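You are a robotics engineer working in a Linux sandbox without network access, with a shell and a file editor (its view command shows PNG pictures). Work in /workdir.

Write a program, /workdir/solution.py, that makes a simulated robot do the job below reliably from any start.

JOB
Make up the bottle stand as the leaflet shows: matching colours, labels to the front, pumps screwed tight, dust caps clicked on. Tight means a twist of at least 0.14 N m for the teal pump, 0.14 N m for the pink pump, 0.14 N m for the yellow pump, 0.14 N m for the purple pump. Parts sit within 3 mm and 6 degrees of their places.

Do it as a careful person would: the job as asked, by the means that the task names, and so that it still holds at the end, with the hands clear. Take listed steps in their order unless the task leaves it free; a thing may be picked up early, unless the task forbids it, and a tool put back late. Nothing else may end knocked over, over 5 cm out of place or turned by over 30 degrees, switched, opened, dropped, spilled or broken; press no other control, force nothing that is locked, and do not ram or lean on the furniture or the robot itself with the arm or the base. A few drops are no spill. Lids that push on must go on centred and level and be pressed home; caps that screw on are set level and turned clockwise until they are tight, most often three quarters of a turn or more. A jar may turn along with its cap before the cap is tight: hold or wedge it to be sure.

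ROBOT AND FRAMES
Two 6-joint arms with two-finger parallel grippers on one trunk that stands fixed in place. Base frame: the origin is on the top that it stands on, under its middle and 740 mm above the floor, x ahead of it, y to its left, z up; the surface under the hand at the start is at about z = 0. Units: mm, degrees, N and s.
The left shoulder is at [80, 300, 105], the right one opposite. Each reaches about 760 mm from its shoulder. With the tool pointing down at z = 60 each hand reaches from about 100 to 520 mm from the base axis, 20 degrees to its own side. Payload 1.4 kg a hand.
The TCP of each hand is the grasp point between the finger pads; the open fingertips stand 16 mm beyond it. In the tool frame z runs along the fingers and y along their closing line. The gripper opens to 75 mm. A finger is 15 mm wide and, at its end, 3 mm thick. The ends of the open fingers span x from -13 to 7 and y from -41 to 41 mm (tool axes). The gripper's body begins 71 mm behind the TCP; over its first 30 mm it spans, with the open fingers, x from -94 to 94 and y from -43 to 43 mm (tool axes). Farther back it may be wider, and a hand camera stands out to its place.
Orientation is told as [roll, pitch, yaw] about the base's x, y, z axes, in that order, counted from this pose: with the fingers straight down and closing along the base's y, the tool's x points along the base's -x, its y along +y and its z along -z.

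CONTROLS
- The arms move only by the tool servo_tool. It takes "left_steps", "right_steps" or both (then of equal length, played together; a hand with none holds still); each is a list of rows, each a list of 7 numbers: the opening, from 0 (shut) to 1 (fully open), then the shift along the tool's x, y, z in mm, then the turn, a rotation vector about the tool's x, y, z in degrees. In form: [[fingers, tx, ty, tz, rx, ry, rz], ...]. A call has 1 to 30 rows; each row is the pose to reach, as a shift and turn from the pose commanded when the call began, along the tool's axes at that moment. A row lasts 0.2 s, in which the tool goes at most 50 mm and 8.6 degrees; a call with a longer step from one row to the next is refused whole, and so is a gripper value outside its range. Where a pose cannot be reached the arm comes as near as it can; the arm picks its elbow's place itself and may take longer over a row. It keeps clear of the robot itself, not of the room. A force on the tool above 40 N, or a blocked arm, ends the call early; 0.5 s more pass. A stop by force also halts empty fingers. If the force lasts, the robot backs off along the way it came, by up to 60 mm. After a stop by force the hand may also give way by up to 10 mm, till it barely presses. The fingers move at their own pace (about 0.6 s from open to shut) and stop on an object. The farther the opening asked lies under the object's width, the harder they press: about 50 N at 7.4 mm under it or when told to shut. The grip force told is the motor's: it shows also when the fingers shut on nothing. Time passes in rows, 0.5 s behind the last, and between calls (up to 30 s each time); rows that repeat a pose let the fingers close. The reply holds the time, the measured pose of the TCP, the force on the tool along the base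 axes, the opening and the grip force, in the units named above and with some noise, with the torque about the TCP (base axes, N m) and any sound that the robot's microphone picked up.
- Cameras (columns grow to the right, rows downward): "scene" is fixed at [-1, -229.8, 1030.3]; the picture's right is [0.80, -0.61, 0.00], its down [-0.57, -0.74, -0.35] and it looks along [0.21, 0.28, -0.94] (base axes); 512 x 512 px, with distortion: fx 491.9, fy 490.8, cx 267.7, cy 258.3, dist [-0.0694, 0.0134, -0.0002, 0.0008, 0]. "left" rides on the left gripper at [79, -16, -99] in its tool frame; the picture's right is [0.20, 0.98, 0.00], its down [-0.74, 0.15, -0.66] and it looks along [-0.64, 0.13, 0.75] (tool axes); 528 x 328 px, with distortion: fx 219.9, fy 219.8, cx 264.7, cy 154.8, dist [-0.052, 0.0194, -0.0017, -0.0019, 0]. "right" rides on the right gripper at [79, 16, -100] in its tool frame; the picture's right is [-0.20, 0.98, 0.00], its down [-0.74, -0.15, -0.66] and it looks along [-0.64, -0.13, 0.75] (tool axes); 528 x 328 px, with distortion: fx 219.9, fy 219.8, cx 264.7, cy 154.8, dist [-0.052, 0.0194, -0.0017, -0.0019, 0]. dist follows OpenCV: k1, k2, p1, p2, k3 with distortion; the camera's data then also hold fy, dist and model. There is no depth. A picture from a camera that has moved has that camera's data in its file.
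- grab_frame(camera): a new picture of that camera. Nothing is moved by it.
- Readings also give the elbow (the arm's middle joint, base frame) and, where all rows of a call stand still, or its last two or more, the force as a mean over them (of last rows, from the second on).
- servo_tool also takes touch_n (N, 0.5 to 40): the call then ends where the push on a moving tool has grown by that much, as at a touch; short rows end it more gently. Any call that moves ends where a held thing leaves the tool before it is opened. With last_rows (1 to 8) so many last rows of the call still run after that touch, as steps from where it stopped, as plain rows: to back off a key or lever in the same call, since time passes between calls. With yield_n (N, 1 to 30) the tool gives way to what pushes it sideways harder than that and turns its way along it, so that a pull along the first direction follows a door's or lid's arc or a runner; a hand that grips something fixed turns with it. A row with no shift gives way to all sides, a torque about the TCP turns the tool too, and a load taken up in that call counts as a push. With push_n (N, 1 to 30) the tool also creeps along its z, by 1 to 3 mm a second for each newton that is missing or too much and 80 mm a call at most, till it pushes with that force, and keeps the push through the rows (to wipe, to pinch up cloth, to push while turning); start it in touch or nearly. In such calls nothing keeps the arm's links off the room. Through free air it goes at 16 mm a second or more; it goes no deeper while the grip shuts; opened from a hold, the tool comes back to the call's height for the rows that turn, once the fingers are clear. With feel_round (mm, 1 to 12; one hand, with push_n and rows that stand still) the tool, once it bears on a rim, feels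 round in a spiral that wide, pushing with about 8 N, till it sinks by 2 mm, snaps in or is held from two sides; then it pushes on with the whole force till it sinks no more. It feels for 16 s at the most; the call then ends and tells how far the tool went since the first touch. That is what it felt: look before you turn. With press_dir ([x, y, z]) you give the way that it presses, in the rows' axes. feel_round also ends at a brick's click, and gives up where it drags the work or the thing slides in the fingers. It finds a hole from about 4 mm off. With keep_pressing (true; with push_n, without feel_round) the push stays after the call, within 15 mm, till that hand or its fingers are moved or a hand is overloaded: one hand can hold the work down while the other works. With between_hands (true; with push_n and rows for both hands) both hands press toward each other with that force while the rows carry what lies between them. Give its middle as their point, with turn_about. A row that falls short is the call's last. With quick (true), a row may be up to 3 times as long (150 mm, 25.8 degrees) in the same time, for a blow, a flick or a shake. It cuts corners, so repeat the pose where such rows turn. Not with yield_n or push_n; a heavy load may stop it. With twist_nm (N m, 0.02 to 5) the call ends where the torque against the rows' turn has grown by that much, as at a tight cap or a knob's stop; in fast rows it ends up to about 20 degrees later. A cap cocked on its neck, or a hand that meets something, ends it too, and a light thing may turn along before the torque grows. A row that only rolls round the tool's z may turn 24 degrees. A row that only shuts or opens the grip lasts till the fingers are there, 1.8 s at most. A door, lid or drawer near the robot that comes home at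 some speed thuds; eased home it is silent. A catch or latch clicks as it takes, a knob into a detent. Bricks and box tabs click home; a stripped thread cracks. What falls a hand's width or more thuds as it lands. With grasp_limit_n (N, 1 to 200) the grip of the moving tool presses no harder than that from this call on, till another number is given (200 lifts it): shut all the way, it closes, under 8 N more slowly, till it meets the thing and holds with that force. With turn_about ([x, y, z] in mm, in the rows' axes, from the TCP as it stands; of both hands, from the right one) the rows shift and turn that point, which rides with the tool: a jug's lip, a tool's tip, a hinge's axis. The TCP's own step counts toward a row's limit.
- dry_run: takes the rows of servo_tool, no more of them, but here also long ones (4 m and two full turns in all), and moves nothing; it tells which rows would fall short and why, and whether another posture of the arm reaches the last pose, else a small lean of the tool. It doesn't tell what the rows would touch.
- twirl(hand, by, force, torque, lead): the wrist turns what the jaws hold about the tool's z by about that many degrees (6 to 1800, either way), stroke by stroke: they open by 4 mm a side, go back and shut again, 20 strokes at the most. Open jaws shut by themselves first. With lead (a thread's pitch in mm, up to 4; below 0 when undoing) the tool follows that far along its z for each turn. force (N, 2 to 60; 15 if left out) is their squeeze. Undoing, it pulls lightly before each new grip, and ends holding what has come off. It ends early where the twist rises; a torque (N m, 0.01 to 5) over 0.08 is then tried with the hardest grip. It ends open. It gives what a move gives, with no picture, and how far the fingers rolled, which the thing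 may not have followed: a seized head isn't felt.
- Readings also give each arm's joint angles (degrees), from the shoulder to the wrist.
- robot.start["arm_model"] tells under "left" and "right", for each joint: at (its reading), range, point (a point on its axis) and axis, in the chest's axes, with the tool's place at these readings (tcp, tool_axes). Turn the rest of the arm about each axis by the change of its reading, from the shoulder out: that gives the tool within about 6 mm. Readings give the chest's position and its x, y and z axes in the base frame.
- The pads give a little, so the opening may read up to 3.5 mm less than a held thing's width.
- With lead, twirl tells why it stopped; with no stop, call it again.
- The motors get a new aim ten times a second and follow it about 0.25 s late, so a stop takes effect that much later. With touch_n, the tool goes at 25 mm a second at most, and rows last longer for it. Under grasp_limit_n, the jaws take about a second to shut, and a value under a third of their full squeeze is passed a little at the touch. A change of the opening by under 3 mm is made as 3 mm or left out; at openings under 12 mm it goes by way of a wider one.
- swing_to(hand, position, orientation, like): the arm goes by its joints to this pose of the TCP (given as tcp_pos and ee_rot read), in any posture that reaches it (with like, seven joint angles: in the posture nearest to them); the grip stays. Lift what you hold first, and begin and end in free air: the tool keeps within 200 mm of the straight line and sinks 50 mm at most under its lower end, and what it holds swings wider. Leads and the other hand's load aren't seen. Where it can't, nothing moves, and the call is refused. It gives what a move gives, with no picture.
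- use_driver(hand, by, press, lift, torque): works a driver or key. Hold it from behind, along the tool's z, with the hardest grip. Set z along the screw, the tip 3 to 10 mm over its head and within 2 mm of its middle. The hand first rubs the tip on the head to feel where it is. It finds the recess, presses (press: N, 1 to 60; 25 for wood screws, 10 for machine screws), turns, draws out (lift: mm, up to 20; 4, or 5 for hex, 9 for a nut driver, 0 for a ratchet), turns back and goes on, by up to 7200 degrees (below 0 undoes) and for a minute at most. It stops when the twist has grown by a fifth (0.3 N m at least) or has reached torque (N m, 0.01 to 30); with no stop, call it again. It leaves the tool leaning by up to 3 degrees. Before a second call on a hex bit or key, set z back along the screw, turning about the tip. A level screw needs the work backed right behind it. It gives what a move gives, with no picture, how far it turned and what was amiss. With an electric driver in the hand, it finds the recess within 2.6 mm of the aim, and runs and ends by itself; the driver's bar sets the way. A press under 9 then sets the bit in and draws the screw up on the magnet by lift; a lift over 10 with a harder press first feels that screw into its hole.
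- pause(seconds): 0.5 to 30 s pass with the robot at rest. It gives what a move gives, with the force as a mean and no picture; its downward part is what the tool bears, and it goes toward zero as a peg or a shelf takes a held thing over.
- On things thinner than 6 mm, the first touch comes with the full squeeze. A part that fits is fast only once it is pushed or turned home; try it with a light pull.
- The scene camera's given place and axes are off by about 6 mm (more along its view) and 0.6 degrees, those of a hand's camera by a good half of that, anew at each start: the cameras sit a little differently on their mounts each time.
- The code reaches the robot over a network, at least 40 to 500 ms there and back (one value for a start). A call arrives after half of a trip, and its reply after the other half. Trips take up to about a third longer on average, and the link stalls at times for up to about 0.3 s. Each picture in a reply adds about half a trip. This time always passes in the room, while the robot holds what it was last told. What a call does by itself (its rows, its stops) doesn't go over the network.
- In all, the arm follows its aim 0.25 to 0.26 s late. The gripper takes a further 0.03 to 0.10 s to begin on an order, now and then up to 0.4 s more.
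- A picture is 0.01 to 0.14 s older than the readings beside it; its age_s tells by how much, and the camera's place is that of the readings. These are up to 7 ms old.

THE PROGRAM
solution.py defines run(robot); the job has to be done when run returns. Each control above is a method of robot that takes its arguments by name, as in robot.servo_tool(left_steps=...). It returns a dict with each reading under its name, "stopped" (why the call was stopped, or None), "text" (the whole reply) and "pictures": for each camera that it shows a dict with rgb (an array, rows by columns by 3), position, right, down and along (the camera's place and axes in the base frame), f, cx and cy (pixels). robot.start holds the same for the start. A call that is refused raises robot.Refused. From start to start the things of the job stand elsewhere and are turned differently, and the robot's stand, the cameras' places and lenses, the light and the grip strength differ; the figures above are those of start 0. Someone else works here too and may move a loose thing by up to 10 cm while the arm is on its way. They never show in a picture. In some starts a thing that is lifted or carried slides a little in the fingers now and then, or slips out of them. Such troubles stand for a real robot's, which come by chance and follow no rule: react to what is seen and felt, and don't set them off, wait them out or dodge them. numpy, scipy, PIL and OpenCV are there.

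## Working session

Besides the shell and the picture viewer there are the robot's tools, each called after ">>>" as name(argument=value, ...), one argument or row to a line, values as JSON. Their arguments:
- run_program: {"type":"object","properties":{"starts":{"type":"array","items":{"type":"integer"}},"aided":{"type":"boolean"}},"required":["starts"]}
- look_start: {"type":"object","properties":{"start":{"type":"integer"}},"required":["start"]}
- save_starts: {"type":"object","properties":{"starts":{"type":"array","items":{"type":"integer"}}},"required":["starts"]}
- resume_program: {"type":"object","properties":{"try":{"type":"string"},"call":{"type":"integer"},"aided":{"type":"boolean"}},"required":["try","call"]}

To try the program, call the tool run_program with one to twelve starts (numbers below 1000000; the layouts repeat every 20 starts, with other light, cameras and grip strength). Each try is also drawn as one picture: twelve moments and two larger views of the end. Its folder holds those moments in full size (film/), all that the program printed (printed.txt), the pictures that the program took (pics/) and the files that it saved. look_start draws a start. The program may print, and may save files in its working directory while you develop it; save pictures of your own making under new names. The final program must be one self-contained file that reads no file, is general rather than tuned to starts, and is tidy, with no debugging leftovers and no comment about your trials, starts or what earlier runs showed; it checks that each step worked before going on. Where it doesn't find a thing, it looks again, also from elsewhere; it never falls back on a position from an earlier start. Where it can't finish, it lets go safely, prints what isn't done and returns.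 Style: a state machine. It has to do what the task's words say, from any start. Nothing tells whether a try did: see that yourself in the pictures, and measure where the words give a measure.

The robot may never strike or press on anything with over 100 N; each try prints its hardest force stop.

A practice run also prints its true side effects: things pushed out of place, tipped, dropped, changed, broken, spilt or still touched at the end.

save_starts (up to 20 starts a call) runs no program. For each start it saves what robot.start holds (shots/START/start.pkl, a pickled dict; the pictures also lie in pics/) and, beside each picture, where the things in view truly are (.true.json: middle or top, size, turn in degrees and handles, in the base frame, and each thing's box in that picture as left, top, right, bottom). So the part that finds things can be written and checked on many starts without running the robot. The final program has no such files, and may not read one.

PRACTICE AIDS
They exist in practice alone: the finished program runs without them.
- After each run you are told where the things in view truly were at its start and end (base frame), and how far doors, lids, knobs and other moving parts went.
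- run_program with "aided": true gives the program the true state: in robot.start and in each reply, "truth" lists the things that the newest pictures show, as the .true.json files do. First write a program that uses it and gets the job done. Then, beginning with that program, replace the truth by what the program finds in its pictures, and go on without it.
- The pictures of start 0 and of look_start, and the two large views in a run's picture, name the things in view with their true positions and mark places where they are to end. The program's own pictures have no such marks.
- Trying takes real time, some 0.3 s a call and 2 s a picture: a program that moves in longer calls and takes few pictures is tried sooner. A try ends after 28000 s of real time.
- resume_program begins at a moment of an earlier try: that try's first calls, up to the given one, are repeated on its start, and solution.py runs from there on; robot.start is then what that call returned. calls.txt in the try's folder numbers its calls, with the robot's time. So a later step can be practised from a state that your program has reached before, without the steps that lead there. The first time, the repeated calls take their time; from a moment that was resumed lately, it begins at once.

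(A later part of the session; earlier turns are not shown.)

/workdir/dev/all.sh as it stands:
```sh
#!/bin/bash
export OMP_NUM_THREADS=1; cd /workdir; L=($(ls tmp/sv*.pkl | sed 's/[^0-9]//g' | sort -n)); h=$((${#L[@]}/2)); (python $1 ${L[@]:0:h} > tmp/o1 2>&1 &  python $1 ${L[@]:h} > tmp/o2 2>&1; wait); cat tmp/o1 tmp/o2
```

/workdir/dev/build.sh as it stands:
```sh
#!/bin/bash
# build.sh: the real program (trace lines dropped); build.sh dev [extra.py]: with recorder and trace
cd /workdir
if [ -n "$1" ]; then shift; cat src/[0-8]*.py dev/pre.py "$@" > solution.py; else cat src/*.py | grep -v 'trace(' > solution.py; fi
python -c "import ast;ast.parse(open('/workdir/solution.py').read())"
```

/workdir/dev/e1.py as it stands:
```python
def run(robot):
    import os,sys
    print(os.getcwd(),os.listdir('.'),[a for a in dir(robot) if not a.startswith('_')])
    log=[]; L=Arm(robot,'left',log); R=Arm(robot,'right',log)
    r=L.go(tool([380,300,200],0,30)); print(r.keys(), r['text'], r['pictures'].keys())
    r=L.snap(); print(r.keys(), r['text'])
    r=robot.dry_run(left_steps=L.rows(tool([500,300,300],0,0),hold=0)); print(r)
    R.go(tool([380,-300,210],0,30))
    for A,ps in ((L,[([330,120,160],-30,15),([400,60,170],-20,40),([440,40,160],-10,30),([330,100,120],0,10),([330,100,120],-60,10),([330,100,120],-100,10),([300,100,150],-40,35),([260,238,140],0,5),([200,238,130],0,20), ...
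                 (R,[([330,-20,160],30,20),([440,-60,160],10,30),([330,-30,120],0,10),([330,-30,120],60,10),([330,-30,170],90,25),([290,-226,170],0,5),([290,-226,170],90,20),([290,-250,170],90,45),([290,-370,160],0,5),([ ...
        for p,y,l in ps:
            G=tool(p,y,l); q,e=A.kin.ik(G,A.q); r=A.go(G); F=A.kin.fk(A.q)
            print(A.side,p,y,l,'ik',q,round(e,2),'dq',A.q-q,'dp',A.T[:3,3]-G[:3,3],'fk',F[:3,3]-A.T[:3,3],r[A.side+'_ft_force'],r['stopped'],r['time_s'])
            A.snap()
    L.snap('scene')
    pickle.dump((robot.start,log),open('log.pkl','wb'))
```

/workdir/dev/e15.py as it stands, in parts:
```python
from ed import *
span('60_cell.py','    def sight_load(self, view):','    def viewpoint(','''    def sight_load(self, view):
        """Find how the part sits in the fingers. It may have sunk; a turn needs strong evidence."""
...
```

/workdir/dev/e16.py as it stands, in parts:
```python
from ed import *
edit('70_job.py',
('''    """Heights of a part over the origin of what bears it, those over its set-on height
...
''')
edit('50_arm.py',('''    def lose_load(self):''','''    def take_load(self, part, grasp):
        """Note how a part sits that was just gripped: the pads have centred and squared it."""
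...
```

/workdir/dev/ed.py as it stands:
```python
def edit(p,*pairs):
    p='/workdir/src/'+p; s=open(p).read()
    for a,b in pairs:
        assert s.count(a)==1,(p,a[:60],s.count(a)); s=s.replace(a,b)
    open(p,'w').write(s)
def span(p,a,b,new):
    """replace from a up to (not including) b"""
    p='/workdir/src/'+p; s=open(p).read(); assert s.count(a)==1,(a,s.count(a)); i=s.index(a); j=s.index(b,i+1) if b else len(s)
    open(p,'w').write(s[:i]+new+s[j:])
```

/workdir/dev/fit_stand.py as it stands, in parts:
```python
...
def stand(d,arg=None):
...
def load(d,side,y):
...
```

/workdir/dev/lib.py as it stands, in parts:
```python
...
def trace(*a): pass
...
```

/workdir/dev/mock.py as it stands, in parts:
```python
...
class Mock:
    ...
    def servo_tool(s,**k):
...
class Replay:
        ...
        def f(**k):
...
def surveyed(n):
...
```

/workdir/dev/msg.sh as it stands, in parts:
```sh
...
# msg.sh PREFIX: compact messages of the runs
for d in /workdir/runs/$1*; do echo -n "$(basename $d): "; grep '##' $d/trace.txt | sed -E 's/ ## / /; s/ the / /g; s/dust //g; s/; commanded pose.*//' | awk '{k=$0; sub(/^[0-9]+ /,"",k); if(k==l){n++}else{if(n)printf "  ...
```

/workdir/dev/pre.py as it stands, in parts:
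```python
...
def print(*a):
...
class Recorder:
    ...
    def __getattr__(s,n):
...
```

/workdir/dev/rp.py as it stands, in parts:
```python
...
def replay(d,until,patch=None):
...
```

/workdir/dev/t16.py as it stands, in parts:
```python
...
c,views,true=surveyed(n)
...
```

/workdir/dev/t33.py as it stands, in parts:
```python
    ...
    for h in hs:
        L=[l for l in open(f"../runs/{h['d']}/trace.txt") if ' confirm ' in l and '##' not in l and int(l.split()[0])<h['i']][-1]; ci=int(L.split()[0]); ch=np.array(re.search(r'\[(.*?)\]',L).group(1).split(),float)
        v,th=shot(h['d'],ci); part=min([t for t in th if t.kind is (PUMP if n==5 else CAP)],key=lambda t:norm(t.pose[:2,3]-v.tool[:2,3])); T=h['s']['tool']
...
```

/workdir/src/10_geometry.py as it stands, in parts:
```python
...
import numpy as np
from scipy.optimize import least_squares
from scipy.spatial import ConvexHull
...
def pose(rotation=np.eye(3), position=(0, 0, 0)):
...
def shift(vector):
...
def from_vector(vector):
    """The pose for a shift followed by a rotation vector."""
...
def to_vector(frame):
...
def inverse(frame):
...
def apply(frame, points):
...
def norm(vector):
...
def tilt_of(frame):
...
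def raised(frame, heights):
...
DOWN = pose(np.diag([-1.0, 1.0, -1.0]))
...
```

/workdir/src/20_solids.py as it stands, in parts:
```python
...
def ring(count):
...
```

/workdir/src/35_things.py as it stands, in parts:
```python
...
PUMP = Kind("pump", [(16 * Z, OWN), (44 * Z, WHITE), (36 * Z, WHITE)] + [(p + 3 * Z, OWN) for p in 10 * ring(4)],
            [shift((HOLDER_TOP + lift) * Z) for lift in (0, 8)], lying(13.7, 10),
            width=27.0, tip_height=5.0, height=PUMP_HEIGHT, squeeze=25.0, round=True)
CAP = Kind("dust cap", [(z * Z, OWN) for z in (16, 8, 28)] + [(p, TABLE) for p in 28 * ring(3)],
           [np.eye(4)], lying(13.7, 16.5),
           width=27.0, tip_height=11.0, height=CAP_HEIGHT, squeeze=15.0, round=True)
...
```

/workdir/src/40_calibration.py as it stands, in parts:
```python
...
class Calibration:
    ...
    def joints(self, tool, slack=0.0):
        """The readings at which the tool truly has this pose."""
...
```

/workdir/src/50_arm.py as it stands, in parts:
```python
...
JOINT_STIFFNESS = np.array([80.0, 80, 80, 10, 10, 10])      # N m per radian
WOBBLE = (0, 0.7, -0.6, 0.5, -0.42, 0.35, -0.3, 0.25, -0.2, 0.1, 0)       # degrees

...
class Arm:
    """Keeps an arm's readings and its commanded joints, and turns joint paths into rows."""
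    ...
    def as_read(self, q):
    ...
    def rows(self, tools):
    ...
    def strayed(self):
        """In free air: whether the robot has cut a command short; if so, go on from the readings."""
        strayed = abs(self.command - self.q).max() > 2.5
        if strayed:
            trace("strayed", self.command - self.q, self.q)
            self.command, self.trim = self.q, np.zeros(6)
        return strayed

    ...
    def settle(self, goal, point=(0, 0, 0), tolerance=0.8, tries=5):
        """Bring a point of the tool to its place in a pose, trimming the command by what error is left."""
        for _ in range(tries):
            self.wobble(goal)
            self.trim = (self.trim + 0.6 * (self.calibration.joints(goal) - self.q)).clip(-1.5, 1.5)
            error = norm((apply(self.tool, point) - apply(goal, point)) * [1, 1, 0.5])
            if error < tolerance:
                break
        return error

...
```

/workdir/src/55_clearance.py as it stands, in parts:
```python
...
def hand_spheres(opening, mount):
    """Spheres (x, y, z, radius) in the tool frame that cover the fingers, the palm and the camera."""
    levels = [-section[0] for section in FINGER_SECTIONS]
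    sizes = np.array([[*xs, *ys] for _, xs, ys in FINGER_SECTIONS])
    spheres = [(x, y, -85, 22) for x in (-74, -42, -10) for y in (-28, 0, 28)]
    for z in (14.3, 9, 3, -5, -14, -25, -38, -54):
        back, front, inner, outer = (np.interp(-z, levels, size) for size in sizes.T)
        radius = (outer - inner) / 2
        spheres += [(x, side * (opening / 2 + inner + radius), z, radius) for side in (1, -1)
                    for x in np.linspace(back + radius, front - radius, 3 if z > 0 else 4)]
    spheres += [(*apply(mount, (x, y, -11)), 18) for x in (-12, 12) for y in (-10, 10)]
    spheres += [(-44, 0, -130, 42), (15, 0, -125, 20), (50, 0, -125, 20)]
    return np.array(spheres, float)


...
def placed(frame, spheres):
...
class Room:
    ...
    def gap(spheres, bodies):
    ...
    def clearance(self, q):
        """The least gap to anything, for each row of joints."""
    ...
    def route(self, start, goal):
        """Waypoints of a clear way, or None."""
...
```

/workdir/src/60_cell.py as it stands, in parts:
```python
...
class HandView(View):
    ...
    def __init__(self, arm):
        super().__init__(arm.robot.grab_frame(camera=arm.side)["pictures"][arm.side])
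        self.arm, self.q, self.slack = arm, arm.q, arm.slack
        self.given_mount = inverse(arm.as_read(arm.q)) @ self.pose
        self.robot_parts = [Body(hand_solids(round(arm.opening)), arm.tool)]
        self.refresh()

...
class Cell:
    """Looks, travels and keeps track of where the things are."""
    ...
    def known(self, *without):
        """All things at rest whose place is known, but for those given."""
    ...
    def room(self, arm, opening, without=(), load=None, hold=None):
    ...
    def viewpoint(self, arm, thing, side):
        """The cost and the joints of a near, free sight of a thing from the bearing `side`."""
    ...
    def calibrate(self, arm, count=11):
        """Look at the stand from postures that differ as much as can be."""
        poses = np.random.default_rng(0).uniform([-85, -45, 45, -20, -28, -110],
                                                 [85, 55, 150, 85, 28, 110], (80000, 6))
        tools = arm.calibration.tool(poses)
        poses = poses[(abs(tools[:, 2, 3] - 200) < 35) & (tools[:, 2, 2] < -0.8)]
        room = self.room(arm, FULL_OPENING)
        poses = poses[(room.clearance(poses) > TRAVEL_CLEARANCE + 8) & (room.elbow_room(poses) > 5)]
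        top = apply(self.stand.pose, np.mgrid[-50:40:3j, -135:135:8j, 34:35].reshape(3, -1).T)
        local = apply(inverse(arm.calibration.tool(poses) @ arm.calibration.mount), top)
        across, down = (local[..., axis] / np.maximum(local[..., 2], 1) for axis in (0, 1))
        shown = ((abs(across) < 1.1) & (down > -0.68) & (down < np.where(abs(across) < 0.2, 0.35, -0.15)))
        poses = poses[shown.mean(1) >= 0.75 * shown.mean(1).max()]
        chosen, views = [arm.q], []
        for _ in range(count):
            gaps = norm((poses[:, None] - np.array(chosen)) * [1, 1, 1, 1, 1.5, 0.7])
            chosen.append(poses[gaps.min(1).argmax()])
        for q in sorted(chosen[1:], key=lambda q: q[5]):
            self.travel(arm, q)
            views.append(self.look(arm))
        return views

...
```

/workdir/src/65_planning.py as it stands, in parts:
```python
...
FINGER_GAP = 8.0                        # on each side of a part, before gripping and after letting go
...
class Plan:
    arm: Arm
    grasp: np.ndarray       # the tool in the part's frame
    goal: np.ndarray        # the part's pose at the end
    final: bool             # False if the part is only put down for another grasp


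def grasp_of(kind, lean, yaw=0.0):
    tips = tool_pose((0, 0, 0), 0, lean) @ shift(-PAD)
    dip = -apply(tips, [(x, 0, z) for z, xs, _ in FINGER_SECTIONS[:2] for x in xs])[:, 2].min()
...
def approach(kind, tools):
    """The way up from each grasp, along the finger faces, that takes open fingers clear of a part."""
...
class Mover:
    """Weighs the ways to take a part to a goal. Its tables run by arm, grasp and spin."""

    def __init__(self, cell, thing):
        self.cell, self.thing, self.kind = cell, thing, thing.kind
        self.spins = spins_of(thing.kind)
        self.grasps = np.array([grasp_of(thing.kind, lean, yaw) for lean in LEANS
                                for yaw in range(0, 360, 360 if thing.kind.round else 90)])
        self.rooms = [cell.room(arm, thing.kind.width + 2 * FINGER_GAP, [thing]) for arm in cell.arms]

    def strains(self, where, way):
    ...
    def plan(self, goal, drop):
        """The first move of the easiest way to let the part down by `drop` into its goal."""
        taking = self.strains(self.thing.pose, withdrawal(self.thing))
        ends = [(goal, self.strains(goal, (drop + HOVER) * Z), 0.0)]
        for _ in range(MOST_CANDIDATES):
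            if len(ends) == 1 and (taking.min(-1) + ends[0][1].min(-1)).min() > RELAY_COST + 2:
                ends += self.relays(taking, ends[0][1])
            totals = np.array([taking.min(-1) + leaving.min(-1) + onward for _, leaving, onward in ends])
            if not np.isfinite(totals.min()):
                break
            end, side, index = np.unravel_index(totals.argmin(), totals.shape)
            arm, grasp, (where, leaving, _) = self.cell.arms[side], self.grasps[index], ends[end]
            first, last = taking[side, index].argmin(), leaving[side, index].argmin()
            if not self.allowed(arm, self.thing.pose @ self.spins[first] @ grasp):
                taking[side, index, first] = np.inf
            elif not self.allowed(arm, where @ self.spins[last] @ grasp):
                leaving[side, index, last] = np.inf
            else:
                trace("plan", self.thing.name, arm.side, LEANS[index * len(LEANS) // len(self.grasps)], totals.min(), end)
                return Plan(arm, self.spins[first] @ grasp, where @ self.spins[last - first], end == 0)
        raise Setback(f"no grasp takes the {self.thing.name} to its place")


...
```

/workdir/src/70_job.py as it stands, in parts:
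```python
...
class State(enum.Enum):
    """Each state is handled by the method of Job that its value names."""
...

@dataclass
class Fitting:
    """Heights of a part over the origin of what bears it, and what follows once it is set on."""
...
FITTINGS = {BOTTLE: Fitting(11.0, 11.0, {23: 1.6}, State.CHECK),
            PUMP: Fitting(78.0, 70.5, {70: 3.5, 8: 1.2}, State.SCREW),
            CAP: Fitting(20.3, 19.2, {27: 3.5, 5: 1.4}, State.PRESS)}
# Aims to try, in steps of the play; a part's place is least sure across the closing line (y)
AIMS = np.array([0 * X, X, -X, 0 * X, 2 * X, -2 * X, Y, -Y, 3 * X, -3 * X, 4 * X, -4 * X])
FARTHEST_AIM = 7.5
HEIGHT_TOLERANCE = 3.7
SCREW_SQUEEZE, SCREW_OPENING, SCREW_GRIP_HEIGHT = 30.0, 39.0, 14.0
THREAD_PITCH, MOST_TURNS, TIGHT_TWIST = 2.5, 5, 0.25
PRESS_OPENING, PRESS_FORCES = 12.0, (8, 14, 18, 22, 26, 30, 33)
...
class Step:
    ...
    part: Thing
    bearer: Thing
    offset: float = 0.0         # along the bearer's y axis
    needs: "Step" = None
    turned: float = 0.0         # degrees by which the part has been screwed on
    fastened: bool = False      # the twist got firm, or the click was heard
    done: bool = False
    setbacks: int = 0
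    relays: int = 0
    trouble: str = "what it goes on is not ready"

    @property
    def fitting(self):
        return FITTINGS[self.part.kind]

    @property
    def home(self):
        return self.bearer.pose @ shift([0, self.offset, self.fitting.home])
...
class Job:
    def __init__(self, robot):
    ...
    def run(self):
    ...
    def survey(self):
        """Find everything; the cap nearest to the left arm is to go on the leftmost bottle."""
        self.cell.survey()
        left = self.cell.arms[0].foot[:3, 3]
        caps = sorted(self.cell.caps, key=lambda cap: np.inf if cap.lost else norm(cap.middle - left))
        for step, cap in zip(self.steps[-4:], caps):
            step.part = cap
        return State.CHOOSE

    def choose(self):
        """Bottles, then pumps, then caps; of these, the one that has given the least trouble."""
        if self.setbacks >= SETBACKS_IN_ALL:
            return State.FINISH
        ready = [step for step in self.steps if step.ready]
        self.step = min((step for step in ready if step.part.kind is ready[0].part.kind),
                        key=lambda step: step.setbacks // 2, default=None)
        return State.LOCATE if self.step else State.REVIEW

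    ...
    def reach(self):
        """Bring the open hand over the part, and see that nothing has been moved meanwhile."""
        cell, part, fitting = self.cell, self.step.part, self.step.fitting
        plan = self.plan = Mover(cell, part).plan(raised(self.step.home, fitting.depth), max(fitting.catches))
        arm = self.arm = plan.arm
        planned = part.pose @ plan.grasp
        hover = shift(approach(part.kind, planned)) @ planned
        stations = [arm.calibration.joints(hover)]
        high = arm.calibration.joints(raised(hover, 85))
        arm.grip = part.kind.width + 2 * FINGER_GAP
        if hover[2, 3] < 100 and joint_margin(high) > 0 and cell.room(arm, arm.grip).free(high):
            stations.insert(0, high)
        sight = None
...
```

```bash
cd /workdir/dev; cat > t35.py <<'E'
from mock import *
from rp import replay
for d,i,side,name,p in (('022_start47',149,0,'yellow bottle',(253,460)),('022_start54',645,1,'dust cap',(253,-301))):
    M,j,sh=replay(d,i); c=j.cell; a=c.arms[side]
    t=min([t for t in c.things if t.name==name],key=lambda t:norm(t.pose[:2,3]-p)); room=c.room(a,a.opening,[j.step.part])
    top=apply(inverse(a.tool)@t.pose,(10.2 if 'bo' in name else 13.7)*ring(8)+t.kind.height*Z)
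    print(d,room.clearance(a.q),[(x.name,room.gap(M.placed(a.tool,room.spheres),[x]).round(1)) for x in c.known(j.step.part) if room.gap(M.placed(a.tool,room.spheres),[x])<25]); print(top.round().tolist())
E
python t35.py; cat > sync2.py <<'E'
# how far do the readings get from the plain sum of the rows?
from lib import *
for d in sorted(glob.glob(f'/workdir/runs/{sys.argv[1]}*')):
    try: start,log=pickle.load(open(d+'/log.pkl','rb'))
    except Exception: continue
    out=[]
    for s in ('left','right'):
        rd=lambda r:pose(Rotation.from_euler('xyz',r[s+'_ee_rot'],degrees=True).as_matrix(),r[s+'_tcp_pos'])@DOWN
        C=rd(start); E=[]
        for i,(n,k,r) in enumerate(log,1):
            if n=='servo_tool' and s+'_steps' in k:
                C=rd(r) if r['stopped'] else C@from_vector(k[s+'_steps'][-1][1:]); E.append([i,*(rd(r)-C)[:3,3],norm(to_vector(inverse(C)@rd(r))[3:])])
        E=np.array(E); e=norm(E[:,1:4]); out.append(f'{s[0]} max {e.max():.0f}@{E[e.argmax(),0]:.0f} rot {E[:,4].max():.1f}@{E[E[:,4].argmax(),0]:.0f} last {np.median(E[-25:,1:],0).round(1)}')
    print(d[-2:],*out)
E
python sync2.py 022
```

```text
end of log
022_start47 9.270341406041274 [('yellow bottle', np.float64(9.3))]
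[[-112.0, -34.0, -64.0], [-109.0, -26.0, -63.0], [-102.0, -23.0, -61.0], [-95.0, -26.0, -58.0], [-92.0, -33.0, -57.0], [-95.0, -40.0, -58.0], [-102.0, -43.0, -60.0], [-108.0, -41.0, -63.0]]
end of log
022_start54 8.011785134630228 [('dust cap', np.float64(8.1))]
[[-115.0, -20.0, -61.0], [-111.0, -10.0, -59.0], [-102.0, -7.0, -54.0], [-94.0, -13.0, -49.0], [-92.0, -23.0, -48.0], [-96.0, -32.0, -50.0], [-105.0, -35.0, -55.0], [-113.0, -30.0, -60.0]]
41 l max 38@790 rot 6.7@790 last [-0.6  1.3  1.2  0.4] r max 48@837 rot 10.1@837 last [-0.8  0.5 -0.3  0.4]
42 l max 35@892 rot 6.2@892 last [ 1.9 -0.9  0.6  0.3] r max 5@82 rot 1.0@88 last [-0.5 -0.5 -0.3  0.2]
43 l max 50@718 rot 9.7@718 last [1.5 0.4 0.6 0.2] r max 34@764 rot 6.2@764 last [-1.2  1.4 -1.1  0.4]
44 l max 7@344 rot 3.1@335 last [-0.8 -0.6 -0.2  0.7] r max 42@718 rot 9.4@718 last [ 1.3 -0.3 -0.8  0.3]
45 l max 38@701 rot 6.5@701 last [-0.5  1.2  0.3  0.3] r max 40@751 rot 6.7@751 last [-0.2  0.6  0.5  0.3]
47 l max 35@785 rot 6.3@785 last [-0.7 -0.3  1.3  0.3] r max 12@712 rot 1.6@703 last [ 0.3 -0.5  0.4  0.3]
51 l max 47@646 rot 10.0@646 last [-0.1 -0.1  0.1  0.3] r max 37@692 rot 6.4@692 last [-0.7 -0.3 -0.1  0.3]
52 l max 39@707 rot 6.7@707 last [-1.4  0.   0.1  0.3] r max 41@761 rot 6.8@761 last [0.7 0.8 1.4 0.2]
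53 l max 3@93 rot 1.0@111 last [ 0.4  0.1 -0.1  0.5] r max 29@737 rot 5.8@737 last [1.1 0.1 0.1 0.3]
54 l max 36@719 rot 6.1@719 last [0.  0.4 0.9 0.4] r max 37@765 rot 7.1@765 last [-0.2  0.4  0.2  0.4]
```

```bash
cd /workdir/dev; cat > t36.py <<'E'
from mock import *
import tracemalloc,resource
r=Replay('022_start43'); r.log=r.log[:125]; c=Cell(r); tracemalloc.start()
for n in ('sweep','calibrate','find_things','find_stand'):
    def w(f,n=n):
        def g(*a):
            tracemalloc.reset_peak(); x=f(*a); print(n,np.array(tracemalloc.get_traced_memory())//1e6,end=' '); return x
        return g
    setattr(c,n,w(getattr(c,n)))
c.survey(); tracemalloc.reset_peak(); c.viewpoint(c.arms[0],c.bottles[0],180); print(np.array(tracemalloc.get_traced_memory())//1e6)
E
python t36.py; cat dev/t16.py 2>/dev/null | head -5; cat t16.py | head -40
```

```text
sweep [54. 61.] sweep [109. 116.] find_stand [114. 117.] calibrate [149. 278.] calibrate [189. 324.] find_things [189. 250.] [0. 8.]
from mock import *
n=14
c,views,true=surveyed(n)
for t,p in zip(c.things,pickle.load(open(f'/workdir/tmp/found{n}.pkl','rb'))): t.pose=p
t=c.caps[2]; print(t.pose[:3,3],c.arms[1].calibration.base[:3,3]); a=c.arms[1]
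for x in c.pumps: x.pose=None
room=c.room(a,43,[t])
for lean in (15,8,0,-10,-20,-30,-38):
    tools=t.pose@spins_of(CAP)@grasp_of(CAP,lean); q=a.calibration.joints(tools); s=strain(room,tools,[approach(CAP,tools),40*Z]); m=joint_margin(q); i=s.argmin() if np.isfinite(s.min()) else m.argmax()
    print(lean,s.min(),i*15,q[i],m[i],room.clearance(q[i:i+1]), (m>0).sum(), room.clearance(q[m>0]).round())
print(c.robot.start['arm_model']['right']['range'])
```

```bash
cd /workdir/dev; cat > e17.py <<'E'
from ed import *
edit('50_arm.py',('''        strayed = abs(self.command - self.q).max() > 2.5
''','''        miss = to_vector(inverse(self.as_read(self.command)) @ self.as_read(self.q))
        strayed = norm(miss[:3]) > 16 or norm(miss[3:]) > 4
'''),
('''self.q)).clip(-1.5, 1.5)''','''self.q)).clip(-MOST_TRIM, MOST_TRIM)'''),
('''WOBBLE = (''','''MOST_TRIM = np.array([1.5, 2, 3, 2, 1.5, 1.5])              # degrees
WOBBLE = ('''))
edit('55_clearance.py',('''for y in (-28, 0, 28)]
''','''for y in (-28, 0, 28)]
    spheres += [(-85, y, -60, 13) for y in (-33, -11, 11, 33)]
'''))
edit('60_cell.py',('(80000, 6)','(40000, 6)'))
edit('65_planning.py',('''another grasp


def grasp_of''','''another grasp
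    cost: float


def grasp_of'''),('''self.spins[last - first], end == 0)''','''self.spins[last - first], end == 0, totals.min())'''))
edit('70_job.py',('''AIMS = np.array([0 * X, X, -X, 0 * X, 2 * X, -2 * X, Y, -Y, 3 * X, -3 * X, 4 * X, -4 * X])
''','''AIMS = np.array([(x, 0, 0) for x in (0, -1, 1, -2, 2)] + [(x, y, 0) for x in (0, -1.5, 1.5) for y in (1, -1)]
                + [(x, 0, 0) for x in (-3, 3, -4, 4)])
'''),
('''    relays: int = 0
''','''    put_off: bool = False       # its grasp was awkward, so its neighbours go first
    relays: int = 0
'''),
('key=lambda step: step.setbacks // 2,','key=lambda step: (step.setbacks // 2, step.put_off),'),
('''        arm = self.arm = plan.arm
''','''        if plan.cost > AWKWARD and not self.step.put_off:
            self.step.put_off = True
            return State.CHOOSE
        arm = self.arm = plan.arm
'''),
('''HEIGHT_TOLERANCE = 3.7
''','''HEIGHT_TOLERANCE = 3.7
AWKWARD = 3.0               # the cost of a plan
'''))
E
python e17.py; cat > t15.py <<'E'
from mock import *
Arm.allows=lambda s,t:True; Cell.park=lambda s,a:None
for n in map(int,sys.argv[1:]):
    if n>19: continue
    c,views,true=surveyed(n); f=f'/workdir/tmp/found{n}.pkl'
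    for t,p in zip(c.things,pickle.load(open(f,'rb'))): t.pose=p; t.lost=False
    out=[]; c.caps.sort(key=lambda t:norm(t.middle-c.arms[0].foot[:3,3]))
    for things,z,z1,drop in ((c.bottles,11,11,23),(c.pumps,89,81.5,70),(c.caps,101.8,100.7,27)):
        todo=[(k,t,0) for k,t in enumerate(things)]
        for k,t,off in todo:
            G=c.stand.pose@shift([0,(1.5-k)*68,0]); s=''
            for _ in range(4):
                try: p=Mover(c,t).plan(raised(G,z),drop)
                except Setback: p=None
                if not off and (p is None or p.cost>3): todo.append((k,t,1)); s='~'; break
                if p is None: s+='NONE'; break
                a=p.arm; T=t.pose@p.grasp; q=a.calibration.joints(shift(approach(t.kind,T))@T)
                if c.room(a,t.kind.width+16).route(a.home,q) is None: s+='NOWAY'
                if p.cost>3: s+='%d%s%.0f:%.0f(%.0f)'%(k,p.arm.side[0],180-tilt_of(p.grasp),p.cost,c.room(a,t.kind.width+16,[t]).clearance(a.calibration.joints(T)))
                t.pose=p.goal
                if p.final: break
                s+='>'
            if s!='~': t.pose=raised(G,z1)
            out.append(s)
        out.append('|')
    print(n,*[o for o in out if o],flush=True)
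E
./all.sh dev/t15.py
```

```text
0 | ~ 0r34:3(4) | ~ 0r34:3(11) |
1 | ~ | ~ ~ 0r40:4(11) 1r30:3(11) |
2 | | |
3 ~ 3l40:5(40) | | |
4 | | |
5 | | |
6 | | ~ 0r30:5(11) |
7 | | |
8 ~ 3l0:6(21)> | | |
9 | | |
10 | ~ | ~ 0l46:5(8) |
11 ~ 0l0:6(40)> | | |
12 | | ~ 0r30:4(9) |
13 | | |
14 | ~ | ~ 0r20:10(4)> |
15 | | ~ 0r30:3(11) |
16 | | |
17 | | |
18 | | |
19 | ~ | ~ ~ 0r30:6(4) |
```

```bash
cd /workdir/dev; cat > e18.py <<'E'
from ed import *
edit('10_geometry.py',('import least_squares','import linear_sum_assignment'))
edit('65_planning.py',('''    def __init__(self, cell, thing):
        self.cell''','''    def __init__(self, cell, thing, without=()):
        self.cell'''),('2 * FINGER_GAP, [thing]) for arm in cell.arms]','2 * FINGER_GAP, [thing, *without]) for arm in cell.arms]'),
('''@dataclass
class Stance:''','''def dealt_caps(cell, goals):
    """The caps are all alike: order them so that each is easy to take to its goal."""
    costs = np.zeros((len(goals), len(cell.caps)))
    mover = Mover(cell, cell.caps[0], cell.bottles + cell.pumps + cell.caps)
    leaving = np.array([mover.strains(goal, 40 * Z).min(-1) for goal in goals])
    for index, cap in enumerate(cell.caps):
        if not cap.lost:
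            costs[:, index] = (leaving + mover.strains(cap.pose, 40 * Z).min(-1)).min((1, 2))
    return [cell.caps[index] for index in linear_sum_assignment(np.minimum(costs, 12) ** 2)[1]]


@dataclass
class Stance:'''))
span('70_job.py','        """Find everything; the cap','            step.part = cap','''        self.cell.survey()
        goals = [raised(step.home, FITTINGS[PUMP].home + FITTINGS[CAP].set_on) for step in self.steps[:4]]
        for step, cap in zip(self.steps[-4:], dealt_caps(self.cell, goals)):
''')
E
grep -c least_squares ../src/*.py | grep -v ':0'; python e18.py; sed -i 's/c.caps.sort.*/c.caps=dealt_caps(c,[c.stand.pose@shift([0,(1.5-k)*68,101.8]) for k in range(4)])/' t15.py; ./all.sh dev/t15.py | grep '~'
cat > drop.py <<'E'
# dev only: lets parts fall, to practise the recovery
def main(robot):
    job=Job(robot); rng=np.random.default_rng(int(abs(robot.start['pictures']['left']['f'])*1000)); seen={}; raw=robot.r
    def servo(**k):
        arm=job.arm; key=arm.side+'_steps'; part=arm.load; st=[f.name for f in traceback.extract_stack()]
        if part is not None and key in k and ('carry' in st or 'lower' in st):
            when=seen.setdefault(part,rng.choice(['carry','lower','no'],p=DROP[part.kind.name]))
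            if when in st and (when=='carry' or rng.random()<.5):
                seen[part]='no'; n=rng.integers(len(k[key])); rows=[list(r) for r in k[key][:n+1]]; rows+=[[(part.kind.width+8)/75]+rows[-1][1:]]*2
                C=arm.as_read(arm.command)@from_vector(rows[-1][1:]); r=Recorder.__getattr__(robot,'servo_tool')(**{key:rows})
                T=pose(Rotation.from_euler('xyz',r[arm.side+'_ee_rot'],degrees=True).as_matrix(),r[arm.side+'_tcp_pos'])@DOWN
                raw.servo_tool(**{key:[[rows[-1][0],*to_vector(inverse(C)@T).tolist()]]}); r['stopped']='DROP '+part.name; return r
        return Recorder.__getattr__(robot,'servo_tool')(**k)
    robot.servo_tool=servo; job.run()
DROP={'bottle':[.4,.1,.5],'pump':[.35,.1,.55],'dust cap':[.4,.1,.5]}
E
./build.sh dev dev/drop.py
```

```text
../src/10_geometry.py:1
0 | ~ 0r34:3(4) | ~ 0r38:4(9) |
1 | ~ | ~ 0r40:4(10) |
3 ~ 3l40:5(40) | | |
6 | | ~ 3r20:4(5) |
8 ~ 3l0:6(21)> | | |
10 | ~ | ~ 0r40:4(11) |
11 ~ 0l0:6(40)> | | |
12 | | ~ 3r30:4(9) |
14 | ~ | ~ 1r30:5(11) |
19 | ~ | ~ |
```

>>> run_program(
  starts=[55,56,57,58,59,60],
  aided=true,
)

```text
start 55: the program ran to its end; ended at 1074 s after 501 calls; force stops 0; side effects: none; picture: runs/023_start55/film.png
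truly, at the start (base frame, mm): teal refill bottle middle [376.0, 303.0, 43.0], turned -71.0 degrees; pink refill bottle middle [129.0, 103.0, 43.0], turned -71.0 degrees; yellow refill bottle middle [169.0, 229.0, 43.0], turned 1.0 degrees; purple refill bottle middle [355.0, 208.0, 43.0], turned -97.0 degrees; teal pump middle [306.0, -206.0, 69.0], turned -90.0 degrees; dust cap middle [169.0, -295.0, 17.0], turned -84.0 degrees; pink pump middle [196.0, -205.0, 69.0], turned -90.0 degrees; dust cap middle [227.0, -328.0, 17.0], turned -78.0 degrees; yellow pump middle [361.0, -206.0, 69.0], turned -90.0 degrees; dust cap middle [335.0, -354.0, 17.0], turned -66.0 degrees; purple pump middle [251.0, -206.0, 69.0], turned -90.0 degrees; dust cap middle [463.0, -392.0, 17.0], turned -117.0 degrees; pump holder middle [278.0, -206.0, 38.0], turned 0.0 degrees; bottle stand leaflet middle [571.0, -31.0, 133.0], turned -79.0 degrees; bottle stand middle [312.0, 0.0, 17.0], turned -90.0 degrees
truly, at the end (base frame, mm): teal refill bottle middle [321.0, 102.0, 55.0], turned -90.0 degrees; pink refill bottle middle [129.0, 62.0, 43.0], turned -70.0 degrees; yellow refill bottle middle [321.0, -34.0, 55.0], turned -90.0 degrees; purple refill bottle middle [323.0, -105.0, 58.0], turned -90.0 degrees; teal pump middle [321.0, 102.0, 75.0], turned -20.0 degrees; dust cap middle [169.0, -295.0, 17.0], turned -84.0 degrees; pink pump middle [196.0, -205.0, 69.0], turned -90.0 degrees; dust cap middle [227.0, -328.0, 17.0], turned -78.0 degrees; yellow pump middle [254.0, -198.0, 19.0], turned -83.0 degrees; dust cap middle [321.0, 102.0, 118.0], turned 8.0 degrees; purple pump middle [325.0, -108.0, 85.0], turned -88.0 degrees; dust cap middle [463.0, -392.0, 17.0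], turned -117.0 degrees; pump holder middle [278.0, -206.0, 38.0], turned 0.0 degrees; bottle stand middle [313.0, 0.0, 17.0], turned -90.0 degrees
149 carry: the left arm was stopped (DROP pink bottle)
155 lower: the pink bottle does not go all the way down
161 lower: the pink bottle does not go all the way down
167 lower: the pink bottle does not go all the way down

start 56: the program ran to its end; ended at 1679 s after 762 calls; force stops 0; side effects: none; picture: runs/023_start56/film.png
truly, at the start (base frame, mm): teal refill bottle middle [401.0, 191.0, 43.0], turned 169.0 degrees; pink refill bottle middle [212.0, 61.0, 43.0], turned -97.0 degrees; yellow refill bottle middle [204.0, 186.0, 43.0], turned -120.0 degrees; purple refill bottle middle [389.0, 105.0, 43.0], turned -80.0 degrees; teal pump middle [340.0, -349.0, 69.0], turned -97.0 degrees; dust cap middle [102.0, -429.0, 17.0], turned -25.0 degrees; pink pump middle [231.0, -336.0, 69.0], turned -97.0 degrees; dust cap middle [243.0, -537.0, 17.0], turned -110.0 degrees; yellow pump middle [395.0, -355.0, 69.0], turned -97.0 degrees; dust cap middle [360.0, -447.0, 17.0], turned 158.0 degrees; purple pump middle [286.0, -342.0, 69.0], turned -97.0 degrees; dust cap middle [299.0, -545.0, 17.0], turned -109.0 degrees; pump holder middle [313.0, -346.0, 38.0], turned -7.0 degrees; bottle stand middle [312.0, -100.0, 17.0], turned -90.0 degrees; bottle stand leaflet middle [605.0, -57.0, 133.0], turned -77.0 degrees
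truly, at the end (base frame, mm): teal refill bottle middle [320.0, 2.0, 55.0], turned -91.0 degrees; pink refill bottle middle [466.0, -61.0, 20.0], turned -96.0 degrees; yellow refill bottle middle [320.0, -134.0, 55.0], turned -91.0 degrees; purple refill bottle middle [320.0, -202.0, 55.0], turned -90.0 degrees; teal pump middle [320.0, 2.0, 75.0], turned -23.0 degrees; dust cap middle [102.0, -429.0, 17.0], turned -25.0 degrees; pink pump middle [231.0, -336.0, 69.0], turned -97.0 degrees; dust cap middle [320.0, 2.0, 118.0], turned -30.0 degrees; yellow pump middle [502.0, -129.0, 19.0], turned -149.0 degrees; dust cap middle [360.0, -447.0, 17.0], turned 158.0 degrees; purple pump middle [320.0, -202.0, 75.0], turned -74.0 degrees; dust cap middle [320.0, -202.0, 118.0], turned -60.0 degrees; pump holder middle [313.0, -346.0, 38.0], turned -7.0 degrees; bottle stand middle [312.0, -100.0, 17.0], turned -90.0 degrees
156 carry: the right arm was stopped (DROP pink bottle)
167 reach: no grasp takes the pink bottle to its place
182 carry: the right arm was stopped (DROP yellow bottle)
194 reach: no grasp takes the yellow bottle to its place

start 57: the program ran to its end; ended at 3781 s after 1915 calls; force stops 0; side effects: none; picture: runs/023_start57/film.png
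truly, at the start (base frame, mm): teal refill bottle middle [343.0, 248.0, 43.0], turned -90.0 degrees; pink refill bottle middle [212.0, 99.0, 43.0], turned -83.0 degrees; yellow refill bottle middle [230.0, 217.0, 43.0], turned -129.0 degrees; purple refill bottle middle [302.0, 92.0, 43.0], turned 65.0 degrees; teal pump middle [324.0, -343.0, 69.0], turned -92.0 degrees; pink pump middle [214.0, -339.0, 69.0], turned -92.0 degrees; dust cap middle [251.0, -511.0, 17.0], turned -57.0 degrees; yellow pump middle [379.0, -345.0, 69.0], turned -92.0 degrees; dust cap middle [245.0, -461.0, 17.0], turned -85.0 degrees; purple pump middle [269.0, -341.0, 69.0], turned -92.0 degrees; dust cap middle [346.0, -548.0, 17.0], turned -76.0 degrees; pump holder middle [296.0, -342.0, 38.0], turned -2.0 degrees; bottle stand middle [312.0, -100.0, 17.0], turned -90.0 degrees; bottle stand leaflet middle [620.0, -50.0, 133.0], turned -79.0 degrees
truly, at the end (base frame, mm): teal refill bottle middle [320.0, 2.0, 55.0], turned -91.0 degrees; pink refill bottle middle [320.0, -66.0, 55.0], turned -90.0 degrees; yellow refill bottle middle [321.0, -133.0, 55.0], turned -90.0 degrees; purple refill bottle middle [321.0, -201.0, 55.0], turned -90.0 degrees; teal pump middle [320.0, 2.0, 75.0], turned -37.0 degrees; dust cap middle [183.0, -467.0, 17.0], turned 48.0 degrees; pink pump middle [215.0, -305.0, 19.0], turned -80.0 degrees; dust cap middle [433.0, -436.0, 17.0], turned -175.0 degrees; yellow pump middle [321.0, -133.0, 75.0], turned -51.0 degrees; dust cap middle [333.0, -501.0, 17.0], turned -173.0 degrees; purple pump middle [321.0, -201.0, 75.0], turned -49.0 degrees; dust cap middle [320.0, 2.0, 118.0], turned 14.0 degrees; pump holder middle [296.0, -342.0,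 38.0], turned -2.0 degrees; bottle stand middle [313.0, -100.0, 17.0], turned -90.0 degrees
152 carry: the right arm was stopped (DROP pink bottle)
182 carry: the right arm was stopped (DROP yellow bottle)
209 carry: the right arm was stopped (DROP purple bottle)
238 carry: no clear way for the left arm

start 58: the program ran to its end; ended at 2969 s after 1626 calls; force stops 0; side effects: none; picture: runs/023_start58/film.png
truly, at the start (base frame, mm): teal refill bottle middle [343.0, 142.0, 43.0], turned -52.0 degrees; pink refill bottle middle [138.0, -55.0, 43.0], turned -95.0 degrees; yellow refill bottle middle [265.0, 64.0, 43.0], turned 54.0 degrees; purple refill bottle middle [337.0, 2.0, 43.0], turned -129.0 degrees; teal pump middle [325.0, -451.0, 69.0], turned -83.0 degrees; dust cap middle [131.0, -434.0, 17.0], turned 133.0 degrees; pink pump middle [216.0, -464.0, 69.0], turned -83.0 degrees; dust cap middle [192.0, -562.0, 17.0], turned -71.0 degrees; yellow pump middle [379.0, -444.0, 69.0], turned -83.0 degrees; dust cap middle [402.0, -569.0, 17.0], turned -63.0 degrees; purple pump middle [270.0, -457.0, 69.0], turned -83.0 degrees; dust cap middle [253.0, -643.0, 17.0], turned 95.0 degrees; pump holder middle [298.0, -454.0, 38.0], turned 7.0 degrees
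truly, at the end (base frame, mm): teal refill bottle middle [320.0, -98.0, 55.0], turned -92.0 degrees; pink refill bottle middle [320.0, -166.0, 55.0], turned -92.0 degrees; yellow refill bottle middle [320.0, -234.0, 55.0], turned -90.0 degrees; purple refill bottle middle [439.0, -61.0, 20.0], turned 174.0 degrees; teal pump middle [320.0, -98.0, 75.0], turned -48.0 degrees; dust cap middle [131.0, -434.0, 17.0], turned 133.0 degrees; pink pump middle [320.0, -166.0, 75.0], turned -41.0 degrees; dust cap middle [320.0, -166.0, 118.0], turned 20.0 degrees; yellow pump middle [320.0, -234.0, 83.0], turned -45.0 degrees; dust cap middle [320.0, -98.0, 119.0], turned -14.0 degrees; purple pump middle [270.0, -457.0, 69.0], turned -83.0 degrees; dust cap middle [253.0, -643.0, 17.0], turned 95.0 degrees; pump holder middle [298.0, -454.0, 38.0], turned 7.0 degrees; bottle stand middle [312.0, -200.0, 17.0], turned -90.0 degrees; bottle stand leaflet middle [568.0, -124.0, 133.0], turned -100.0 degrees
191 carry: the right arm was stopped (DROP pink bottle)
240 carry: the right arm was stopped (DROP yellow bottle)
276 carry: the right arm was stopped (DROP purple bottle)
287 reach: no grasp takes the purple bottle to its place

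start 59: the program ran to its end; ended at 3492 s after 1899 calls; force stops 0; side effects: none; picture: runs/023_start59/film.png
truly, at the start (base frame, mm): teal refill bottle middle [461.0, 290.0, 43.0], turned 139.0 degrees; pink refill bottle middle [190.0, 207.0, 43.0], turned -124.0 degrees; yellow refill bottle middle [254.0, 312.0, 43.0], turned -113.0 degrees; purple refill bottle middle [378.0, 244.0, 43.0], turned 179.0 degrees; teal pump middle [303.0, -210.0, 69.0], turned -89.0 degrees; dust cap middle [228.0, -313.0, 17.0], turned -75.0 degrees; pink pump middle [193.0, -213.0, 69.0], turned -89.0 degrees; dust cap middle [275.0, -314.0, 17.0], turned -84.0 degrees; yellow pump middle [358.0, -208.0, 69.0], turned -89.0 degrees; dust cap middle [429.0, -199.0, 17.0], turned -100.0 degrees; purple pump middle [248.0, -211.0, 69.0], turned -89.0 degrees; dust cap middle [341.0, -387.0, 17.0], turned -162.0 degrees; pump holder middle [275.0, -211.0, 38.0], turned 1.0 degrees; bottle stand middle [312.0, 50.0, 17.0], turned -90.0 degrees; bottle stand leaflet middle [592.0, -39.0, 133.0], turned -96.0 degrees
truly, at the end (base frame, mm): teal refill bottle middle [320.0, 152.0, 55.0], turned -91.0 degrees; pink refill bottle middle [140.0, 80.0, 20.0], turned -1.0 degrees; yellow refill bottle middle [320.0, 16.0, 55.0], turned -90.0 degrees; purple refill bottle middle [320.0, -52.0, 55.0], turned -90.0 degrees; teal pump middle [320.0, 152.0, 75.0], turned -54.0 degrees; dust cap middle [228.0, -313.0, 17.0], turned -75.0 degrees; pink pump middle [193.0, -213.0, 69.0], turned -89.0 degrees; dust cap middle [320.0, 16.0, 118.0], turned -46.0 degrees; yellow pump middle [320.0, 16.0, 75.0], turned 12.0 degrees; dust cap middle [320.0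, -52.0, 118.0], turned 88.0 degrees; purple pump middle [320.0, -52.0, 75.0], turned -5.0 degrees; dust cap middle [320.0, 152.0, 118.0], turned -111.0 degrees; pump holder middle [275.0, -211.0, 38.0], turned 1.0 degrees; bottle stand middle [313.0, 50.0, 17.0], turned -90.0 degrees
159 carry: the left arm was stopped (DROP pink bottle)
191 carry: the left arm was stopped (DROP yellow bottle)
217 carry: the left arm was stopped (DROP purple bottle)
290 locate: the purple bottle is nowhere to be seen

start 60: the program ran to its end; ended at 3483 s after 1912 calls; force stops 0; side effects: none; picture: runs/023_start60/film.png
truly, at the start (base frame, mm): teal refill bottle middle [330.0, 377.0, 43.0], turned -25.0 degrees; pink refill bottle middle [256.0, 238.0, 43.0], turned -88.0 degrees; yellow refill bottle middle [190.0, 383.0, 43.0], turned -96.0 degrees; purple refill bottle middle [363.0, 287.0, 43.0], turned 54.0 degrees; teal pump middle [334.0, -226.0, 69.0], turned -90.0 degrees; dust cap middle [250.0, -300.0, 17.0], turned -90.0 degrees; pink pump middle [224.0, -226.0, 69.0], turned -90.0 degrees; yellow pump middle [389.0, -226.0, 69.0], turned -90.0 degrees; dust cap middle [430.0, -325.0, 17.0], turned -112.0 degrees; purple pump middle [279.0, -226.0, 69.0], turned -90.0 degrees; dust cap middle [269.0, -408.0, 17.0], turned -108.0 degrees; pump holder middle [306.0, -226.0, 38.0], turned 0.0 degrees; bottle stand middle [312.0, 50.0, 17.0], turned -90.0 degrees; bottle stand leaflet middle [607.0, -12.0, 133.0], turned -97.0 degrees
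truly, at the end (base frame, mm): teal refill bottle middle [321.0, 153.0, 55.0], turned -90.0 degrees; pink refill bottle middle [118.0, 159.0, 20.0], turned 48.0 degrees; yellow refill bottle middle [320.0, 17.0, 55.0], turned -92.0 degrees; purple refill bottle middle [320.0, -50.0, 55.0], turned -91.0 degrees; teal pump middle [321.0, 153.0, 75.0], turned -57.0 degrees; dust cap middle [320.0, -50.0, 118.0], turned 53.0 degrees; pink pump middle [224.0, -226.0, 69.0], turned -90.0 degrees; dust cap middle [321.0, 153.0, 119.0], turned 173.0 degrees; yellow pump middle [320.0, 17.0, 75.0], turned -60.0 degrees; dust cap middle [430.0, -325.0, 17.0], turned -112.0 degrees; purple pump middle [320.0, -50.0, 75.0], turned -76.0 degrees; dust cap middle [320.0, 17.0, 118.0], turned -32.0 degrees; pump holder middle [306.0, -226.0, 38.0], turned 0.0 degrees; bottle stand middle [313.0, 51.0, 17.0], turned -90.0 degrees
151 carry: the left arm was stopped (DROP pink bottle)
180 carry: the left arm was stopped (DROP yellow bottle)
213 carry: the left arm was stopped (DROP purple bottle)
234 reach: the pink bottle is not where it was
```

```bash
cd /workdir/dev; cat > drops.py <<'E'
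# drops.py PREFIX: where dropped things came to rest; caches the first looks
from lib import *
import re
for d in sorted(glob.glob(f'/workdir/runs/{sys.argv[1]}*')):
    start,log=pickle.load(open(d+'/log.pkl','rb')); out=[]
    for l in open(d+'/trace.txt'):
        m=re.match(r'(\d+) ## (\w+):.*DROP (\w+) (\w+)',l)
        if m:
            i=int(m[1]); side='left' if 'left_steps' in log[i-1][1] else 'right'; p=np.array(log[i-1][2][side+'_tcp_pos'])
            old=[t['centre'] for n,k,r in log[:i] for t in r.get('truth',[]) if 'cap' in t['name'] and n=='grab_frame']
            T=[t for n,k,r in log[i:i+70] if n=='grab_frame' for t in r['truth'] if m[3] in t['name'] and m[4] in t['name'] and t['centre'] not in old]
            out.append(f"{i} {m[3][:2]}{m[4][0]} {p.round().astype(int).tolist()}>"+(f"{[int(x) for x in T[0]['centre']]} t{T[0]['tilt']}" if T else '?'))
    print(d[-2:],'; '.join(out).replace(',',''))
E
python drops.py 023; for d in ../runs/023*; do echo -n "${d: -2}: "; grep '##' $d/trace.txt | grep -v 'DROP\|Not done' | sed -E 's/ ## / /; s/ the / /g; s/dust //g; s/; commanded pose.*//' | awk '{k=$0; sub(/^[0-9]+ /,"",k); if(!(k in n)){o[++m]=k; f[k]=$1}; n[k]++} END{for(i=1;i<=m;i++)printf "%s %s x%d | ",f[o[i]],substr(o[i],1,70),n[o[i]]; print ""}'; done
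```

```text
55 149 pib [322 41 110]>[313 34 125] t10; 258 pub [327 -96 111]>[319 -102 55] t0; 379 yep [347 -116 216]>[254 -198 19] t101; 406 pup [316 -112 194]>[320 -101 83] t0
56 156 pib [379 -64 222]>[466 -61 20] t90; 182 yeb [311 69 182]>[369 71 20] t90; 228 pub [427 74 120]>[401 160 20] t90; 494 yep [378 -244 188]>[502 -129 19] t101
57 152 pib [312 -70 107]>[320 -66 55] t0; 182 yeb [249 68 189]>[155 104 20] t90; 209 pub [316 48 184]>[414 137 20] t90; 435 pip [241 -319 208]>[215 -305 19] t101; 700 duc [279 -467 104]>[327 -509 17] t180; 813 duc [329 -423 127]>?
58 191 pib [318 -173 104]>[320 -166 55] t0; 240 yeb [284 34 219]>[123 -23 20] t90; 276 pub [388 -90 147]>[439 -61 20] t90; 546 yep [317 -237 186]>[320 -234 83] t0; 584 duc [317 -103 170]>[320 -98 119] t0
59 159 pib [242 152 156]>[159 130 20] t90; 191 yeb [324 142 210]>[338 62 54] t90; 217 pub [328 78 207]>[343 90 109] t34; 682 yep [361 -103 200]>[477 -12 19] t101; 708 pup [313 -42 203]>[319 -55 90] t8; 1228 duc [315 -38 180]>[320 -52 119] t0
60 151 pib [274 208 163]>[250 280 20] t90; 180 yeb [285 196 172]>[211 199 20] t90; 213 pub [399 144 176]>[460 -19 20] t90; 936 duc [309 158 170]>[320 152 119] t0
55: 155 lower: pink bottle does not go all way down x8 | 392 reach: no grasp takes yellow pump to its place x7 | 418 reach: no grasp takes purple pump to its place x7 | 
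56: 167 reach: no grasp takes pink bottle to its place x7 | 194 reach: no grasp takes yellow bottle to its place x1 | 207 reach: purple bottle is not where it was x1 | 512 pick: yellow pump is not between fingers x1 | 648 reach: no grasp takes yellow pump to its place x6 | 
57: 238 carry: no clear way for left arm x2 | 444 reach: no grasp takes pink pump to its place x7 | 788 lower: cap catches on yellow pump x7 | 905 lower: cap catches on purple pump x7 | 
58: 287 reach: no grasp takes purple bottle to its place x7 | 555 reach: no grasp takes yellow pump to its place x7 | 655 locate: cap is nowhere to be seen x7 | 1134 review: teal pump does not sit as it should x1 | 1201 locate: teal pump is nowhere to be seen x7 | 
59: 290 locate: purple bottle is nowhere to be seen x1 | 299 reach: no grasp takes pink bottle to its place x3 | 307 reach: yellow bottle is not where it was x1 | 657 locate: pink bottle gets no nearer to its place x4 | 764 reach: purple pump does not stand as planned for x1 | 891 reach: yellow pump does not stand as planned for x1 | 963 reach: yellow pump is not where it was x1 | 1003 lower: yellow pump does not go all way down x1 | 1252 reach: cap is not where it was x2 | 1327 locate: cap is nowhere to be seen x5 | 1648 review: purple pump does not sit as it should x1 | 1739 locate: purple pump is nowhere to be seen x2 | 1879 reach: no grasp takes purple pump to its place x3 | 
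60: 234 reach: pink bottle is not where it was x1 | 516 locate: pink bottle gets no nearer to its place x6 | 959 pick: cap is not between fingers x1 | 1028 locate: cap is nowhere to be seen x6 | 1376 review: teal pump does not sit as it should x1 | 1450 locate: teal pump is nowhere to be seen x7 | 
```

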